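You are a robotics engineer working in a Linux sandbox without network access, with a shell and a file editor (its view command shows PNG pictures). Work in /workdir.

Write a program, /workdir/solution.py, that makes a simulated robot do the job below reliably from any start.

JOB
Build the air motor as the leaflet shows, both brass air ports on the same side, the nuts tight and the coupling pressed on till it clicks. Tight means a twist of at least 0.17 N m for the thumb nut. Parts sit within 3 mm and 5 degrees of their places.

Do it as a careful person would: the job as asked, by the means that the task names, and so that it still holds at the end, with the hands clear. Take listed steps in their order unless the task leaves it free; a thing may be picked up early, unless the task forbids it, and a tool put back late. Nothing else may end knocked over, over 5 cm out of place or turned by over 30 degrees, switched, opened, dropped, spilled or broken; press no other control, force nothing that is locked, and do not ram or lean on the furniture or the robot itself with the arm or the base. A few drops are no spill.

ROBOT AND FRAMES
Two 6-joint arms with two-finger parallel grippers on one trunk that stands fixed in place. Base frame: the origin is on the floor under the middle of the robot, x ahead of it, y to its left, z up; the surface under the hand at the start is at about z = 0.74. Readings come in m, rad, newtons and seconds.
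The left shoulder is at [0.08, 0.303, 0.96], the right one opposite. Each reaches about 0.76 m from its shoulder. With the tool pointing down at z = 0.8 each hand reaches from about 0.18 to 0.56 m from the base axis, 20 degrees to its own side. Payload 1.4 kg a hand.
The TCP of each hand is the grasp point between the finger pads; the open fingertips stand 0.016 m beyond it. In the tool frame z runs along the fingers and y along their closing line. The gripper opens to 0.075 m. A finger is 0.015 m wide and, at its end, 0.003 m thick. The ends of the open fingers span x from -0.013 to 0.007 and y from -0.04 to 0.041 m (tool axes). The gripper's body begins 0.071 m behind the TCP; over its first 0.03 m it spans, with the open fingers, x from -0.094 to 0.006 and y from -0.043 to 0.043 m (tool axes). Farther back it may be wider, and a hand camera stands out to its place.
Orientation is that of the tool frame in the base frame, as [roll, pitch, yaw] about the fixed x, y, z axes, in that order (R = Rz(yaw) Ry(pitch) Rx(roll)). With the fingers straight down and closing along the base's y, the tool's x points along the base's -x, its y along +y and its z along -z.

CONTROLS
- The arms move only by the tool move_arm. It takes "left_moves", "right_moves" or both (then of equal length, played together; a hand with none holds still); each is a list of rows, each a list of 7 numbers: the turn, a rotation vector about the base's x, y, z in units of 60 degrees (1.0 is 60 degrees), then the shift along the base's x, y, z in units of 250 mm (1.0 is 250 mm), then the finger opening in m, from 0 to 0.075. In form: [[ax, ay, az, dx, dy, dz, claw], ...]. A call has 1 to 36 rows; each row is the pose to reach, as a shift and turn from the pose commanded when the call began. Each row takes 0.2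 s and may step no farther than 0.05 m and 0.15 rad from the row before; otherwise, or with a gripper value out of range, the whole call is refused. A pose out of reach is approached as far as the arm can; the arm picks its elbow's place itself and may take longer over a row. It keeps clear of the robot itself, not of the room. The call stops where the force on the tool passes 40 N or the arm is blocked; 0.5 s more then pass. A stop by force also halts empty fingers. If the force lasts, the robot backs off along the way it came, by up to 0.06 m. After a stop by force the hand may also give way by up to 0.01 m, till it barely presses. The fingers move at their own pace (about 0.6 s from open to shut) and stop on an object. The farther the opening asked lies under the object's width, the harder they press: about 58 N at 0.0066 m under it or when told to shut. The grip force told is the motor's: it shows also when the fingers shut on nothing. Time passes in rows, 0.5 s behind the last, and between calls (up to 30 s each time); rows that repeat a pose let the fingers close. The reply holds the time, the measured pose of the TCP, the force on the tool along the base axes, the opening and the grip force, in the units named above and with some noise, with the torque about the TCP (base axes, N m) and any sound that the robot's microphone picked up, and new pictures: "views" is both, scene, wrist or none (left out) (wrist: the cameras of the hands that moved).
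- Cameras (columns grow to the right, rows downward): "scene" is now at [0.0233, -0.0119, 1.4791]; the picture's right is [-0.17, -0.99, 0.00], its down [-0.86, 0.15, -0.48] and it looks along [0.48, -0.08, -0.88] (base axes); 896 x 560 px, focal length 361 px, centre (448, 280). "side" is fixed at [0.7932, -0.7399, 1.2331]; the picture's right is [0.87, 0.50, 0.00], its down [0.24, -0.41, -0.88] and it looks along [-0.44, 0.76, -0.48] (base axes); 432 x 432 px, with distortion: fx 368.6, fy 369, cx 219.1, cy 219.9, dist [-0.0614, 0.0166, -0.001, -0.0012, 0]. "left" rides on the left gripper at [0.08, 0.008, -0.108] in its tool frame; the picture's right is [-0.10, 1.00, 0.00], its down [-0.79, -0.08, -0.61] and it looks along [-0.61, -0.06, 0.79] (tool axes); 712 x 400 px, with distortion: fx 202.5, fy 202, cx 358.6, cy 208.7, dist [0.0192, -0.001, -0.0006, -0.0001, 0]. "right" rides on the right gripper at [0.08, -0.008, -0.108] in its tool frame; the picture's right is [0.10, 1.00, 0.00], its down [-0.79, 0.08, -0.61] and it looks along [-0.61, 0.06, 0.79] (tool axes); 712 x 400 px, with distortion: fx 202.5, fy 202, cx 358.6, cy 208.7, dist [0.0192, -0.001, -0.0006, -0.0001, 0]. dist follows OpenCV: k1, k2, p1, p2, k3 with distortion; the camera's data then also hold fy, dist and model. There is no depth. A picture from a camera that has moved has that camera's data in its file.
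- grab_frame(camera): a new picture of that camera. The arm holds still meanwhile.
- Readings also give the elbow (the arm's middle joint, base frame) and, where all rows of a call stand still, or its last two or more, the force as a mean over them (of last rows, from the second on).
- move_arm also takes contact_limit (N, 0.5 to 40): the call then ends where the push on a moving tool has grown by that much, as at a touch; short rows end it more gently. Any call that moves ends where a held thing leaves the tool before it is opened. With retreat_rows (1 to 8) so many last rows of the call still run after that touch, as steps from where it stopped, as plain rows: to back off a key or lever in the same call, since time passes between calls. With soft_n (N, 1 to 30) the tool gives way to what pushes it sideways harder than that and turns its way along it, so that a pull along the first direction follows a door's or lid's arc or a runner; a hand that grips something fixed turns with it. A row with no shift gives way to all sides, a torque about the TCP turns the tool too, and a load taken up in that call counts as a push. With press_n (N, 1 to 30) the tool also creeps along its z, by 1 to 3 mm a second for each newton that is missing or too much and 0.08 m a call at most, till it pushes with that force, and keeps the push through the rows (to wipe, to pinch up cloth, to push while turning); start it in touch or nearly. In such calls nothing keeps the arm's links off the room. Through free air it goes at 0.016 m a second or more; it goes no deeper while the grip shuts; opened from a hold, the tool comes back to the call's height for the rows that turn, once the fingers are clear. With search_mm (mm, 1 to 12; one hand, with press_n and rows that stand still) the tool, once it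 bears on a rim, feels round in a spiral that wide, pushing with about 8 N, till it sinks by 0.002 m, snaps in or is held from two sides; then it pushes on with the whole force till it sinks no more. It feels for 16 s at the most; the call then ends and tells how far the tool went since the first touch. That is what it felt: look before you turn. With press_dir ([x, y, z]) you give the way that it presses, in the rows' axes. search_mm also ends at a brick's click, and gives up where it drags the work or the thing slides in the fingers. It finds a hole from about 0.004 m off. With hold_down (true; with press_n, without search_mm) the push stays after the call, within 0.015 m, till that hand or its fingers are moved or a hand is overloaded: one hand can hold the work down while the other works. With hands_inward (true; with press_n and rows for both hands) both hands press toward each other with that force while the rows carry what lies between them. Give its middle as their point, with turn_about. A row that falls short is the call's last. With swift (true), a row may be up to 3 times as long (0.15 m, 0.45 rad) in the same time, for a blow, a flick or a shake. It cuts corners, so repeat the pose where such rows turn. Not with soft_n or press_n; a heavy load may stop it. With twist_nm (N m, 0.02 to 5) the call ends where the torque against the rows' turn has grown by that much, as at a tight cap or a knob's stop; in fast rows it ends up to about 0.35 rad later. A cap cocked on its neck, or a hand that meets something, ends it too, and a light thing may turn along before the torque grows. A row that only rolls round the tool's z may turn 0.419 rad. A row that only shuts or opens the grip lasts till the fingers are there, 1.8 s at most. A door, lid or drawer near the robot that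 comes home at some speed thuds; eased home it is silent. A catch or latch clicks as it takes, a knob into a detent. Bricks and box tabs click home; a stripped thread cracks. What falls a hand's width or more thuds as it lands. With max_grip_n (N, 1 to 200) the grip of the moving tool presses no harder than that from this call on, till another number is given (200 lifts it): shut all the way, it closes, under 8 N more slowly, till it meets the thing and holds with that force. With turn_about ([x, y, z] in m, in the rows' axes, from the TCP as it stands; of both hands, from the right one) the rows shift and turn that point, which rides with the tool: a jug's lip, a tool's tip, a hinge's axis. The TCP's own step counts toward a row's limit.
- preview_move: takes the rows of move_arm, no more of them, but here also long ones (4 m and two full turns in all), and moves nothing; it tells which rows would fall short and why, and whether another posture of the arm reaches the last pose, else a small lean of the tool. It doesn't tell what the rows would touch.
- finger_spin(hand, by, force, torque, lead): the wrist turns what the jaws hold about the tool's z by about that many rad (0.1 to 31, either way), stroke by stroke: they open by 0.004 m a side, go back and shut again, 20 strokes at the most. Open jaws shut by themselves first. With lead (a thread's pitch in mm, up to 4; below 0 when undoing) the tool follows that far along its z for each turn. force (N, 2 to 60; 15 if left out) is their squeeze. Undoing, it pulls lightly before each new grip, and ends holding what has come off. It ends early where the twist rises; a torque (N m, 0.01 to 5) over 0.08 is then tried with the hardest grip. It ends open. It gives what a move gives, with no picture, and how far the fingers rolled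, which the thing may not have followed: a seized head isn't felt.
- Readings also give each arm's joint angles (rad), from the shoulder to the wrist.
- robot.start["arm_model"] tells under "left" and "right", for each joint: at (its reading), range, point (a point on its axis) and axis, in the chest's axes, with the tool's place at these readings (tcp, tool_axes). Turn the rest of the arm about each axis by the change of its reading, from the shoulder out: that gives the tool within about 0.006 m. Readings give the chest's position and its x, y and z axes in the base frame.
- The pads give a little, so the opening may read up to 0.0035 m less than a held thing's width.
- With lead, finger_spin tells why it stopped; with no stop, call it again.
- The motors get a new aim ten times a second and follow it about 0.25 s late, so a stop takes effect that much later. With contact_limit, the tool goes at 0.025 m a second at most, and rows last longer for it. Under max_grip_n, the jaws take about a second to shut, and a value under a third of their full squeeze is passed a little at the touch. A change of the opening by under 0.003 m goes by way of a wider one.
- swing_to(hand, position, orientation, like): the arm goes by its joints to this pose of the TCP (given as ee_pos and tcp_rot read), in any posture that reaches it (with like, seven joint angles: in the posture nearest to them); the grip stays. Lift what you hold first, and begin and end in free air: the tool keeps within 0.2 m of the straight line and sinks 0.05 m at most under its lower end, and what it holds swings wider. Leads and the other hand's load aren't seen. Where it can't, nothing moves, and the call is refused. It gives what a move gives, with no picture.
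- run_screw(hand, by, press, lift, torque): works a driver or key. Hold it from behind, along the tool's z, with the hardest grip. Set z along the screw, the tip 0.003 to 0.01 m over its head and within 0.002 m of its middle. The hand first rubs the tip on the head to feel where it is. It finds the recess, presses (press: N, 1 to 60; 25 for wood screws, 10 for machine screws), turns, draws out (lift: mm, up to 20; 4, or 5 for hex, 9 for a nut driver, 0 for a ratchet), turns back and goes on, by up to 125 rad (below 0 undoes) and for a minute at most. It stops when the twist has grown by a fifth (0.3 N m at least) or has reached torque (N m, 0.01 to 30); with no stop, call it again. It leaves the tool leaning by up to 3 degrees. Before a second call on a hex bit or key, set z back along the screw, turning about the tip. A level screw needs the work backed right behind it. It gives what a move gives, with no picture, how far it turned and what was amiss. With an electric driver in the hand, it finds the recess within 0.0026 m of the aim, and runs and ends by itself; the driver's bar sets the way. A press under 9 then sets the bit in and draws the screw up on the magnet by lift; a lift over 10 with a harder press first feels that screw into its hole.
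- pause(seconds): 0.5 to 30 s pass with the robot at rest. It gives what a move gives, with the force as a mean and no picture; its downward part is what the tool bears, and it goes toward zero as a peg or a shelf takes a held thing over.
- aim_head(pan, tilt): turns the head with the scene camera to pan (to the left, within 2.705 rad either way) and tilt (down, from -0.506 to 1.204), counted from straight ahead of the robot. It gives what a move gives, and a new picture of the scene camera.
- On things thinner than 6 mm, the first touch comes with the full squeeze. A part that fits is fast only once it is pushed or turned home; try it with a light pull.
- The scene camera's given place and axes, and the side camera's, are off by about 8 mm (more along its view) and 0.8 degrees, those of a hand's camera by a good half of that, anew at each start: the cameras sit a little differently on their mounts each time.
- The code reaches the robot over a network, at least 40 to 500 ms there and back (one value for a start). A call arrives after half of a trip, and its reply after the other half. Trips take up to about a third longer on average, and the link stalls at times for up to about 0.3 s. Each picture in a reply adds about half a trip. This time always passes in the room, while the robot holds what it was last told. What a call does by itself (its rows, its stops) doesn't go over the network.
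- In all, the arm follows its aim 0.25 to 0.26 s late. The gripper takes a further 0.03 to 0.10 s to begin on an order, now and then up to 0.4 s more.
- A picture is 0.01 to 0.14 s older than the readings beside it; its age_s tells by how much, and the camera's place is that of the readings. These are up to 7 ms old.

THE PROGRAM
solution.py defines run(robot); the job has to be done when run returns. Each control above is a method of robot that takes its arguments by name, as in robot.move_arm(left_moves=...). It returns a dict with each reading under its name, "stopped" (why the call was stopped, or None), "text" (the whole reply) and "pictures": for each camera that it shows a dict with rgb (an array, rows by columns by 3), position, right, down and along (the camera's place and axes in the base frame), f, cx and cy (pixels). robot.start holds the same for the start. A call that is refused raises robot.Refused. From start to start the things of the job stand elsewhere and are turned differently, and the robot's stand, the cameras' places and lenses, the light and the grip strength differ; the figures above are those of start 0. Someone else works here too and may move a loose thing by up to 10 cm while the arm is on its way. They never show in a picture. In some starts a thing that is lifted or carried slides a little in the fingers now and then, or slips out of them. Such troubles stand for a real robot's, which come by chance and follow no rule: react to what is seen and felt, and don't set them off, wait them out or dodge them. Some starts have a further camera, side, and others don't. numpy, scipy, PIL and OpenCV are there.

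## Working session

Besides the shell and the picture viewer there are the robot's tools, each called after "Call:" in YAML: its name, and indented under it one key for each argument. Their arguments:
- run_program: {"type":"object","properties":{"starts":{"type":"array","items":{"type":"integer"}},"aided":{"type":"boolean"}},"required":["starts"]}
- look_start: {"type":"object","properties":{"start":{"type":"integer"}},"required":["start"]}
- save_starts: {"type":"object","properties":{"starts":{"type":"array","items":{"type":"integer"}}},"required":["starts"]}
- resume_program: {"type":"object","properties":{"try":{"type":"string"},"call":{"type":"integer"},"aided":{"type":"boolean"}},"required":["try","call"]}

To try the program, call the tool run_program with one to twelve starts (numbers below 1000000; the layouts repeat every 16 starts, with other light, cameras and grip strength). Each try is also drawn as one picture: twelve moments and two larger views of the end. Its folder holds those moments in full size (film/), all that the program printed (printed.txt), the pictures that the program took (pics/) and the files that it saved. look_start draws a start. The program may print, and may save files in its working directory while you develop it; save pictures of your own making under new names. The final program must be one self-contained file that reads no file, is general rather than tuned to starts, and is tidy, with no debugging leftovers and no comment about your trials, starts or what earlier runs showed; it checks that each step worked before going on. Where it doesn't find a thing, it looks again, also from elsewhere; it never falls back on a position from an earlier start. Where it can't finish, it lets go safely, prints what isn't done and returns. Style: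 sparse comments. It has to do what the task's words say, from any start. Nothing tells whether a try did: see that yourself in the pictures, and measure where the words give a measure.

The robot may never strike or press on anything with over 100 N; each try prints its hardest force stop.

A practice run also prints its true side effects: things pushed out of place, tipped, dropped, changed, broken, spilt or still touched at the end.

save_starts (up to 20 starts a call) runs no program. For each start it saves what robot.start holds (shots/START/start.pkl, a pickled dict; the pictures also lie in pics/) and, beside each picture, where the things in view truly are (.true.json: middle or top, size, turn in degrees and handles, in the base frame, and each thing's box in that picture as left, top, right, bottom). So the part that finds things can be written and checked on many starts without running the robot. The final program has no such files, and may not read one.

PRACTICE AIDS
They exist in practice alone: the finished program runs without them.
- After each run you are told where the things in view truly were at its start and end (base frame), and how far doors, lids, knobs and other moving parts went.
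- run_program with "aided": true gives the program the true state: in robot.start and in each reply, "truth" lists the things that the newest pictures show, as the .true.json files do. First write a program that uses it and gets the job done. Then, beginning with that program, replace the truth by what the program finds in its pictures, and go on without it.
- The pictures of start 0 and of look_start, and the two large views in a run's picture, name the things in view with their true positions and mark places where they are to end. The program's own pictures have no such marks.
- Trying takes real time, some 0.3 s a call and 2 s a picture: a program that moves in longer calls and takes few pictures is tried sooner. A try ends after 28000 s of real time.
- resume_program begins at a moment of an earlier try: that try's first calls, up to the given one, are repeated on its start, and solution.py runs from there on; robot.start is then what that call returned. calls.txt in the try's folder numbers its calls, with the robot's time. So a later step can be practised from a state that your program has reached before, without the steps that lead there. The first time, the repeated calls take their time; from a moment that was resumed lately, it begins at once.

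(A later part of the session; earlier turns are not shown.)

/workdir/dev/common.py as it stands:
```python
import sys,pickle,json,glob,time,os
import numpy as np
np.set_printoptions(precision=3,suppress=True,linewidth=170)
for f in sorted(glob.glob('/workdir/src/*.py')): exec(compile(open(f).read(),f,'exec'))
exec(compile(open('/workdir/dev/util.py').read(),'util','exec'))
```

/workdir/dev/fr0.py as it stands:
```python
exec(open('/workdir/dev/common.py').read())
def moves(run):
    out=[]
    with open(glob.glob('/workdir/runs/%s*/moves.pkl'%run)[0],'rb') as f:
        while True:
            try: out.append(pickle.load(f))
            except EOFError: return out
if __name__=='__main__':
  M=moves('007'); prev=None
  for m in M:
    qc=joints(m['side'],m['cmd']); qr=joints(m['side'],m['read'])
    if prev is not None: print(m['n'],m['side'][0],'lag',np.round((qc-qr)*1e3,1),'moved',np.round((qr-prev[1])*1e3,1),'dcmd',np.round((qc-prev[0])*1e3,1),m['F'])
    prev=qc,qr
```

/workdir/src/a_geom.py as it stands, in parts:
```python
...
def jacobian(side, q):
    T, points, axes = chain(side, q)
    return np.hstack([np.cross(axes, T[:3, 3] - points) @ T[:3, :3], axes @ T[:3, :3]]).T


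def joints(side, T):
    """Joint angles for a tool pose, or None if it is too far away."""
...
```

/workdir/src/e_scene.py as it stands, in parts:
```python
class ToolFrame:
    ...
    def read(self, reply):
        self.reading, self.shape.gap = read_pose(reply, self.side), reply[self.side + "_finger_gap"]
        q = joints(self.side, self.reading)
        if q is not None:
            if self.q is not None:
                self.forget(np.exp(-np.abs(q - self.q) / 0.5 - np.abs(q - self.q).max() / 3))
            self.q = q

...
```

Call:
run_program:
  starts: [1,2]

```text
start 1: the program ran to its end; ended at 106 s after 115 calls; force stops 0; side effects: none; picture: runs/010_start1/film.png
truly, at the start (base frame, m): motor base middle [0.563, 0.148, 0.781], turned -137.0 degrees; motor cylinder middle [0.368, 0.055, 0.76], turned -166.0 degrees; slotted rotor middle [0.362, 0.214, 0.779], turned 114.0 degrees; end plate middle [0.439, -0.362, 0.747], turned 23.0 degrees; ball bearing middle [0.522, 0.313, 0.765], turned -82.0 degrees; ball bearing middle [0.525, 0.245, 0.77], turned -90.0 degrees; fibre vane middle [0.52, -0.05, 0.765], turned 0.0 degrees; fibre vane middle [0.52, -0.09, 0.765], turned 0.0 degrees; fibre vane middle [0.52, -0.13, 0.765], turned 0.0 degrees; fibre vane middle [0.52, -0.17, 0.765], turned 0.0 degrees; thumb nut middle [0.53, 0.041, 0.753], turned -114.0 degrees; thumb nut middle [0.41, -0.084, 0.753], turned -117.0 degrees; drive coupling middle [0.631, 0.292, 0.756], turned 84.0 degrees
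truly, at the end (base frame, m): motor base middle [0.563, 0.148, 0.781], turned -137.0 degrees; motor cylinder middle [0.368, 0.055, 0.76], turned -166.0 degrees; slotted rotor middle [0.362, 0.214, 0.779], turned 114.0 degrees; end plate middle [0.439, -0.362, 0.747], turned 23.0 degrees; ball bearing middle [0.522, 0.313, 0.765], turned -82.0 degrees; ball bearing middle [0.525, 0.245, 0.77], turned -90.0 degrees; fibre vane middle [0.52, -0.05, 0.765], turned 0.0 degrees; fibre vane middle [0.52, -0.09, 0.765], turned 0.0 degrees; fibre vane middle [0.52, -0.13, 0.765], turned 0.0 degrees; fibre vane middle [0.52, -0.17, 0.765], turned 0.0 degrees; thumb nut middle [0.53, 0.041, 0.753], turned -114.0 degrees; thumb nut middle [0.41, -0.084, 0.753], turned -117.0 degrees; drive coupling middle [0.631, 0.292, 0.756], turned 84.0 degrees; leaflet middle [0.756, 0.014, 0.873], turned -99.0 degrees

start 2: the program ran to its end; ended at 106 s after 115 calls; force stops 0; side effects: none; picture: runs/010_start2/film.png
truly, at the start (base frame, m): motor base middle [0.485, 0.132, 0.781], turned -140.0 degrees; motor cylinder middle [0.543, 0.45, 0.76], turned -132.0 degrees; slotted rotor middle [0.581, 0.177, 0.779], turned -74.0 degrees; end plate middle [0.333, 0.025, 0.747], turned -19.0 degrees; ball bearing middle [0.525, 0.295, 0.77], turned -90.0 degrees; ball bearing middle [0.525, 0.245, 0.77], turned -90.0 degrees; fibre vane middle [0.52, -0.05, 0.765], turned 0.0 degrees; fibre vane middle [0.52, -0.09, 0.765], turned 0.0 degrees; fibre vane middle [0.52, -0.13, 0.765], turned 0.0 degrees; fibre vane middle [0.52, -0.17, 0.765], turned 0.0 degrees; thumb nut middle [0.632, 0.02, 0.753], turned 140.0 degrees; thumb nut middle [0.351,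 -0.122, 0.753], turned 20.0 degrees; drive coupling middle [0.607, 0.295, 0.756], turned -59.0 degrees
truly, at the end (base frame, m): motor base middle [0.485, 0.132, 0.781], turned -140.0 degrees; motor cylinder middle [0.543, 0.45, 0.76], turned -132.0 degrees; slotted rotor middle [0.581, 0.177, 0.779], turned -74.0 degrees; end plate middle [0.333, 0.025, 0.747], turned -19.0 degrees; ball bearing middle [0.525, 0.295, 0.77], turned -90.0 degrees; ball bearing middle [0.525, 0.245, 0.77], turned -90.0 degrees; fibre vane middle [0.52, -0.05, 0.765], turned 0.0 degrees; fibre vane middle [0.52, -0.09, 0.765], turned 0.0 degrees; fibre vane middle [0.52, -0.13, 0.765], turned 0.0 degrees; fibre vane middle [0.52, -0.17, 0.765], turned 0.0 degrees; thumb nut middle [0.632, 0.02, 0.753], turned 140.0 degrees; thumb nut middle [0.351, -0.122, 0.753], turned 20.0 degrees; drive coupling middle [0.607, 0.295, 0.756], turned -59.0 degrees; leaflet middle [0.774, 0.084, 0.873], turned -92.0 degrees
```

```bash
cd /workdir && cat runs/010_start1/dev.log runs/010_start2/dev.log
```

```text
  12    9.8 step 0.03 mean [ 0.1  0.3 -2.   3.7  0.1 -5.6] sd of change [0.03 0.   0.03 0.   0.63 0.  ]
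  12    9.8      x [-0.  -0.  -0.  -0.   0.1  0.1  0.1  0.1  0.1  0.1] y [0.3 0.3 0.3 0.3 0.3 0.3 0.3 0.3 0.3 0.3] z [-2.  -2.  -2.  -2.1 -2.  -2.  -2.1 -2.1 -2.1 -2.1]
  24   19.1 step 0.2 mean [ 0.1  0.  -2.   2.8 -0.5 -5.5] sd of change [0.19 0.08 0.48 0.74 1.13 0.47]
  24   19.1      x [ 0.3  0.5  0.5  0.1  0.1  0.1  0.1 -0.3 -0.3 -0.3] y [ 0.  -0.1 -0.1  0.1  0.1  0.1  0.1  0.   0.   0. ] z [-2.7 -1.4 -1.5 -1.3 -1.6 -1.8 -1.9 -2.2 -2.4 -2.6]
  36   28.4 step 0.6 mean [-0.4  0.3 -2.4  3.7  0.3 -6.3] sd of change [0.35 0.33 0.64 0.   1.33 1.05]
  36   28.4      x [-0.7 -0.3 -0.4 -0.4 -0.9 -0.1 -0.3 -0.3 -0.3 -0.1] y [-0.3  0.5  0.5  0.5  0.7  0.6  0.2  0.2 -0.1  0.1] z [-2.5 -2.  -2.5 -3.1 -2.4 -1.5 -2.3 -2.8 -2.1 -2.5]
  48   37.7 step 2 mean [ 0.2  1.  -2.7  2.6  3.6 -0.2] sd of change [0.47 0.31 0.77 1.23 1.93 1.1 ]
  48   37.7      x [ 0.3 -0.   0.7  0.4 -0.2  0.3 -0.3  0.1  0.4  0.1] y [0.7 0.9 0.8 1.1 1.1 1.1 1.5 0.8 0.9 0.6] z [-1.3 -3.  -2.4 -2.4 -3.4 -2.5 -2.9 -3.1 -2.8 -2.5]
  60   47.1 step 6 mean [ 0.  -0.1 -1.8  1.9  3.1 -0.6] sd of change [0.45 0.52 0.54 0.63 0.63 0.01]
  60   47.1      x [-0.2 -0.  -0.4  0.1 -0.4 -0.3  0.6  0.3  0.5  0.1] y [ 0.6  0.  -0.2  0.2 -0.3  0.4 -0.6 -0.5 -0.3  0. ] z [-3.1 -2.7 -2.8 -2.  -2.6 -1.3 -0.7 -0.6 -0.7 -0.8]
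  72   62.6 2 hold3 mean [ 0.2 -0.4 -2.4  2.6  3.7  2. ] sd of change [0.56 0.39 0.63 1.6  1.66 1.4 ]
  72   62.6      x [ 0.7  0.5 -0.2  0.4  0.6 -0.4 -0.1 -0.2 -0.2  0.7] y [-1.5 -1.  -0.2 -0.2 -0.4 -0.4 -0.2  0.3 -0.3 -0.2] z [-2.3 -2.2 -2.2 -2.7 -2.4 -2.5 -3.1 -1.6 -2.2 -2.7]
  84   81.9 6 in 6 rows mean [-0.8  0.4 -2.3  2.7  3.8 -0.4] sd of change [0.45 0.29 1.09 1.57 1.71 0.72]
  84   81.9      x [-0.4 -0.9 -1.2 -1.1 -0.6 -0.3 -0.2 -0.5 -1.1 -2.1] y [ 0.1 -0.2  0.4  0.6  0.2  0.3  0.5  0.5  0.4  0.7] z [-1.  -3.3 -2.9 -2.3 -1.7 -1.8 -2.  -1.3 -3.3 -2.8]
  96   91.4 2 contact mean [-0.9 -0.1 -1.4  2.5  3.1  2.1] sd of change [0.61 0.63 0.82 1.06 2.4  1.33]
  96   91.4      x [-1.4 -1.  -2.2 -1.  -0.6 -0.6 -0.6 -0.4 -0.8 -0.6] y [-0.3  0.2  0.8  0.1  0.5 -0.2 -0.7 -1.3 -0.2 -0.4] z [-0.7 -0.9 -2.2 -1.4 -1.7 -1.3 -0.7 -1.  -2.5 -1.6]
 108  100.7 2 soft mean [ 0.2 -0.7 -2.8  1.9  4.1  0.6] sd of change [0.41 0.36 0.51 0.94 1.63 1.48]
 108  100.7      x [ 0.2  0.1  0.6  0.3  0.6 -0.2  0.3  0.4 -0.   0.1] y [-0.8 -0.9 -0.8 -0.7 -0.7 -0.6 -0.4 -1.  -0.3 -0.8] z [-2.6 -2.5 -2.1 -3.1 -2.6 -2.6 -3.3 -2.9 -3.  -2.5]
 111  103.0 press [-0.5, -0.2, -1.8] read-cmd [-0.9, 0.8, -0.7] F [0.2, 0.0, 0.5] Tq [-0.02, 0.01, -0.02] gap 0.0750
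 112  103.8 press [0.3, 0.4, -2.3] read-cmd [-0.6, 1.2, -3.0] F [3.9, -1.7, 0.7] Tq [0.01, 0.03, 0.01] gap 0.0750
 113  104.6 press [0.0, -0.2, -2.1] read-cmd [-0.6, 1.0, -5.1] F [0.7, 0.0, 0.4] Tq [0.01, 0.03, 0.01] gap 0.0750
 114  105.3 press [-0.3, 0.2, -1.7] read-cmd [-0.9, 1.2, -6.8] F [0.7, -0.5, 0.2] Tq [-0.03, 0.03, 0.0] gap 0.0750
 115  106.1 press [0.4, -0.3, -1.8] read-cmd [-0.5, 0.9, -8.6] F [0.1, 0.2, 0.1] Tq [-0.02, 0.02, -0.01] gap 0.0750
  12   10.1 step 0.03 mean [ 0.5  0.2 -2.7  5.7 -2.1 -0.5] sd of change [0.03 0.   0.03 0.   0.   0.  ]
  12   10.1      x [0.5 0.5 0.5 0.5 0.5 0.5 0.5 0.6 0.6 0.6] y [0.2 0.2 0.2 0.2 0.2 0.2 0.2 0.2 0.2 0.2] z [-2.6 -2.6 -2.6 -2.7 -2.7 -2.7 -2.7 -2.7 -2.7 -2.7]
  24   19.2 step 0.2 mean [ 0.2  0.4 -2.8  5.7 -1.1  0.2] sd of change [0.18 0.25 0.31 0.   0.94 0.39]
  24   19.2      x [0.6 0.1 0.1 0.1 0.1 0.2 0.3 0.3 0.3 0.1] y [0.2 0.7 0.7 0.7 0.7 0.2 0.2 0.2 0.2 0.5] z [-2.6 -2.5 -2.7 -2.9 -3.1 -2.7 -2.8 -3.  -3.2 -2.5]
  36   28.5 step 0.6 mean [-0.2  0.6 -2.3  4.7 -2.2  0.6] sd of change [0.46 0.36 0.72 0.94 0.47 0.56]
  36   28.5      x [-0.5  0.1 -0.2  0.6 -0.1 -0.1 -0.6 -0.6 -0.6 -0.4] y [0.5 1.  0.5 0.1 0.7 0.7 0.9 0.7 0.6 0.4] z [-2.8 -1.9 -2.7 -1.5 -2.1 -2.7 -2.3 -2.9 -2.3 -1.8]
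  48   37.7 step 2 mean [-0.8  0.6 -2.8  5.1 -1.4 -0.3] sd of change [0.56 0.44 0.48 1.13 1.71 0.7 ]
  48   37.7      x [-0.  -0.9 -0.9 -0.3 -1.4 -1.4 -0.7 -0.6 -0.7 -0.6] y [0.7 0.2 0.9 0.9 0.8 0.  0.5 0.6 0.6 0.9] z [-2.3 -2.4 -2.3 -2.4 -3.3 -2.4 -3.  -3.  -2.9 -3.3]
  60   46.9 step 6 mean [-0.7  0.7 -2.5  4.9 -1.5 -0.4] sd of change [0.44 0.62 0.56 1.63 1.47 1.65]
  60   46.9      x [-1.7 -0.7 -1.  -0.3 -0.4 -0.9 -0.6 -0.5 -0.4 -0.1] y [ 1.   0.5 -0.1  0.2  1.2  0.2  0.7  1.   1.4  0.9] z [-2.7 -1.7 -2.6 -2.8 -2.6 -2.4 -2.5 -2.1 -2.9 -2.7]
  72   62.4 2 hold3 mean [ 0.   0.3 -2.5  4.5 -2.3 -0.3] sd of change [0.35 0.31 0.46 1.47 1.15 0.39]
  72   62.4      x [-0.1  0.2 -0.3  0.2 -0.2  0.1 -0.2 -0.1  0.2  0.5] y [0.2 0.2 0.5 0.1 0.4 0.1 0.5 0.2 0.4 0. ] z [-2.3 -2.1 -2.5 -2.9 -2.5 -2.6 -2.7 -3.1 -2.  -1.8]
  84   81.8 6 in 6 rows mean [-0.7  0.8 -2.9  5.1 -0.7 -1.1] sd of change [0.49 0.4  0.37 1.47 1.48 1.05]
  84   81.8      x [-0.4 -0.5 -1.  -0.4 -0.4 -0.9 -0.5 -1.3 -0.9 -0.3] y [0.7 1.  0.9 0.6 0.6 0.5 0.6 1.4 0.7 1. ] z [-2.4 -2.9 -2.9 -2.7 -2.9 -2.6 -2.4 -3.1 -3.5 -3.1]
  96   91.4 2 contact mean [-0.4  0.4 -2.5  4.5 -1.  -0.7] sd of change [0.54 0.29 0.46 1.13 1.37 1.21]
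  96   91.4      x [-0.3 -0.1 -0.2 -0.  -0.1 -1.1 -0.2 -0.7 -0.4 -1.1] y [0.7 0.3 0.8 0.3 0.4 0.3 0.3 0.1 0.3 0.4] z [-1.5 -2.1 -2.7 -2.3 -2.5 -2.9 -2.8 -2.8 -2.  -2.5]
 108  100.6 2 soft mean [-0.5  0.3 -1.9  3.9 -2.1 -0.7] sd of change [0.3  0.48 0.36 1.83 1.5  0.96]
 108  100.6      x [-0.2 -0.  -0.2 -0.9 -0.8 -0.5 -0.4 -0.6 -0.4 -0.7] y [ 0.3  0.8 -0.4  0.1  0.3  0.1  0.3  0.4  0.4  0.2] z [-0.8 -0.7 -1.1 -1.8 -2.  -2.5 -2.6 -2.4 -2.8 -2.3]
 111  102.9 press [0.0, -0.6, -1.1] read-cmd [0.5, -0.1, -1.5] F [0.6, -1.1, -1.1] Tq [0.02, 0.05, 0.02] gap 0.0749
 112  103.6 press [-0.1, -0.5, -1.5] read-cmd [0.4, -0.6, -3.0] F [0.8, -0.1, 0.6] Tq [0.01, 0.04, -0.02] gap 0.0749
 113  104.4 press [-0.7, 0.0, -1.7] read-cmd [-0.3, -0.6, -4.7] F [5.3, -2.6, 0.4] Tq [0.03, 0.03, -0.02] gap 0.0749
 114  105.2 press [1.3, 0.2, -1.2] read-cmd [1.0, -0.4, -5.9] F [0.7, 0.3, 2.4] Tq [0.02, 0.02, 0.04] gap 0.0749
 115  105.9 press [-0.4, 0.3, -2.2] read-cmd [0.6, -0.1, -8.1] F [-0.2, 0.2, 0.4] Tq [-0.03, 0.05, 0.0] gap 0.0749
```

```bash
cd /workdir && cat > dev/fr2.py <<'E'
exec(open('/workdir/dev/fr0.py').read().split("if __name__")[0])
for run in ['007','009_start1/','009_start2','010_start1','008']:
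    M=moves(run.rstrip('/')) if run!='009_start1/' else None
    if M is None: continue
    X=[];Y=[]
    for m in M:
        if m['kw'].get('press_n'): break
        s=m['side']; qc=joints(s,m['cmd']); qr=joints(s,m['read']); R=m['read'][:3,:3]
        tau=jacobian(s,qr).T@np.r_[R.T@m['F'],R.T@m['Tq']]
        X.append(qc-qr); Y.append(-tau)
    X=np.array(X);Y=np.array(Y)
    print(run,len(X))
    for j in range(6):
        a=np.polyfit(X[:,j],Y[:,j],1); b=np.polyfit(Y[:,j],X[:,j],1); print('  j',j,'kp %.1f .. %.1f'%(a[0],1/b[0]),'corr %.2f'%np.corrcoef(X[:,j],Y[:,j])[0,1],'tau sd %.3f max %.2f'%(Y[:,j].std(),np.abs(Y[:,j]).max()),'lag sd %.1f'%(X[:,j].std()*1e3))
E
python3 dev/fr2.py; cat runs/006*/dev.log
```

```text
007 79
  j 0 kp 20.3 .. 904.3 corr 0.15 tau sd 0.278 max 0.86 lag sd 2.1
  j 1 kp 3.6 .. 3978.8 corr 0.03 tau sd 0.672 max 1.84 lag sd 5.6
  j 2 kp 78.6 .. 689.9 corr 0.34 tau sd 1.276 max 3.32 lag sd 5.5
  j 3 kp 10.5 .. 4421.6 corr 0.05 tau sd 1.042 max 2.84 lag sd 4.8
  j 4 kp -5.8 .. -385.6 corr -0.12 tau sd 0.104 max 0.29 lag sd 2.2
  j 5 kp 21.2 .. 86.1 corr 0.50 tau sd 0.087 max 0.29 lag sd 2.0
009_start2 81
  j 0 kp 44.7 .. 222.2 corr 0.45 tau sd 0.253 max 0.76 lag sd 2.5
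  j 1 kp 7.9 .. 1089.3 corr 0.09 tau sd 0.487 max 1.11 lag sd 5.2
  j 2 kp 50.6 .. 2100.6 corr 0.16 tau sd 1.326 max 2.78 lag sd 4.1
  j 3 kp 27.3 .. 2354.9 corr 0.11 tau sd 0.942 max 1.96 lag sd 3.7
  j 4 kp 9.2 .. 97.6 corr 0.31 tau sd 0.125 max 0.34 lag sd 4.2
  j 5 kp -0.8 .. -1780.5 corr -0.02 tau sd 0.108 max 0.24 lag sd 2.9
010_start1 110
  j 0 kp -4.9 .. -2901.7 corr -0.04 tau sd 0.167 max 0.46 lag sd 1.4
  j 1 kp 18.4 .. 502.5 corr 0.19 tau sd 0.352 max 1.11 lag sd 3.7
  j 2 kp 10.2 .. 2008.0 corr 0.07 tau sd 0.717 max 2.50 lag sd 5.0
  j 3 kp 20.6 .. 1101.2 corr 0.14 tau sd 0.517 max 1.77 lag sd 3.4
  j 4 kp -8.1 .. -423.7 corr -0.14 tau sd 0.082 max 0.19 lag sd 1.4
  j 5 kp -5.1 .. -80.7 corr -0.25 tau sd 0.063 max 0.28 lag sd 3.1
008 24
  j 0 kp 179.6 .. 293.5 corr 0.78 tau sd 0.361 max 0.77 lag sd 1.6
  j 1 kp 60.4 .. 196.7 corr 0.55 tau sd 1.124 max 2.59 lag sd 10.3
  j 2 kp 107.8 .. 435.6 corr 0.50 tau sd 1.547 max 3.49 lag sd 7.1
  j 3 kp -37.4 .. -373.0 corr -0.32 tau sd 1.167 max 2.72 lag sd 9.9
  j 4 kp 11.2 .. 137.9 corr 0.29 tau sd 0.117 max 0.27 lag sd 3.0
  j 5 kp 5.3 .. 354.1 corr 0.12 tau sd 0.086 max 0.21 lag sd 2.0
   2    2.2   look l 0.6s plat 0.82/0.85/1 cyli 0.80/0.83/1 bear 0.80/0.54/0 bear 0.78/0.50/0 coup 0.88/0.59/1 nut 0.87/0.60/1 
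   5    7.7   look r 0.9s plat 0.87/0.93/4 cyli 0.89/0.91/1 bear 0.83/0.39/0 bear 0.83/0.31/0 coup 0.91/0.64/0 roto 0.88/0.28/1 
   6   11.7 plan right 0.7106184372598023 [500.0, 10.1, 761.0] yaw 103.0 lean 180.0
   8   15.7   look r 0.3s base* 0.71/0.67/3  | dbas [2.5, 4.1, 0.2, 0.4, -0.3, -0.3]
  10   17.5   look r 0.4s base* 0.74/0.55/2  | dbas [-0.7, 0.0, 0.1, -0.1, 0.0, -0.0]
  13   19.9   look r 0.4s base* 0.73/0.45/6  | dbas [0.7, -0.6, -0.3, -0.1, 0.0, -0.0]
  14   22.2 closed 0.0539 55.3
  16   23.1   look r 0.4s base* 0.72/0.39/1 nut 0.93/0.47/1  | dbas [0.0, -0.1, 0.0, -0.4, 0.1, -0.0]
  16   23.1 read-cmd [-10.1, -6.8, -21.5] F [-0.4, -1.2, -4.4] Tq [0.05, -0.03, 0.01] gap 0.0539
  18   29.3   look r 0.5s base* 0.74/0.24/1 nut 0.94/0.82/1  | dbas [0.0, -0.0, -0.0, 0.0, 0.1, 0.0]
  22   33.5   look r 0.4s base* 0.79/0.47/4  | dbas [-1.3, -0.7, 1.1, -0.1, -0.2, 0.1]
  22   33.5 base [330.7, -43.1, 740.0] yaw 89.9 lean 0.0
  22   33.5 CHECKPOINT 22 
```

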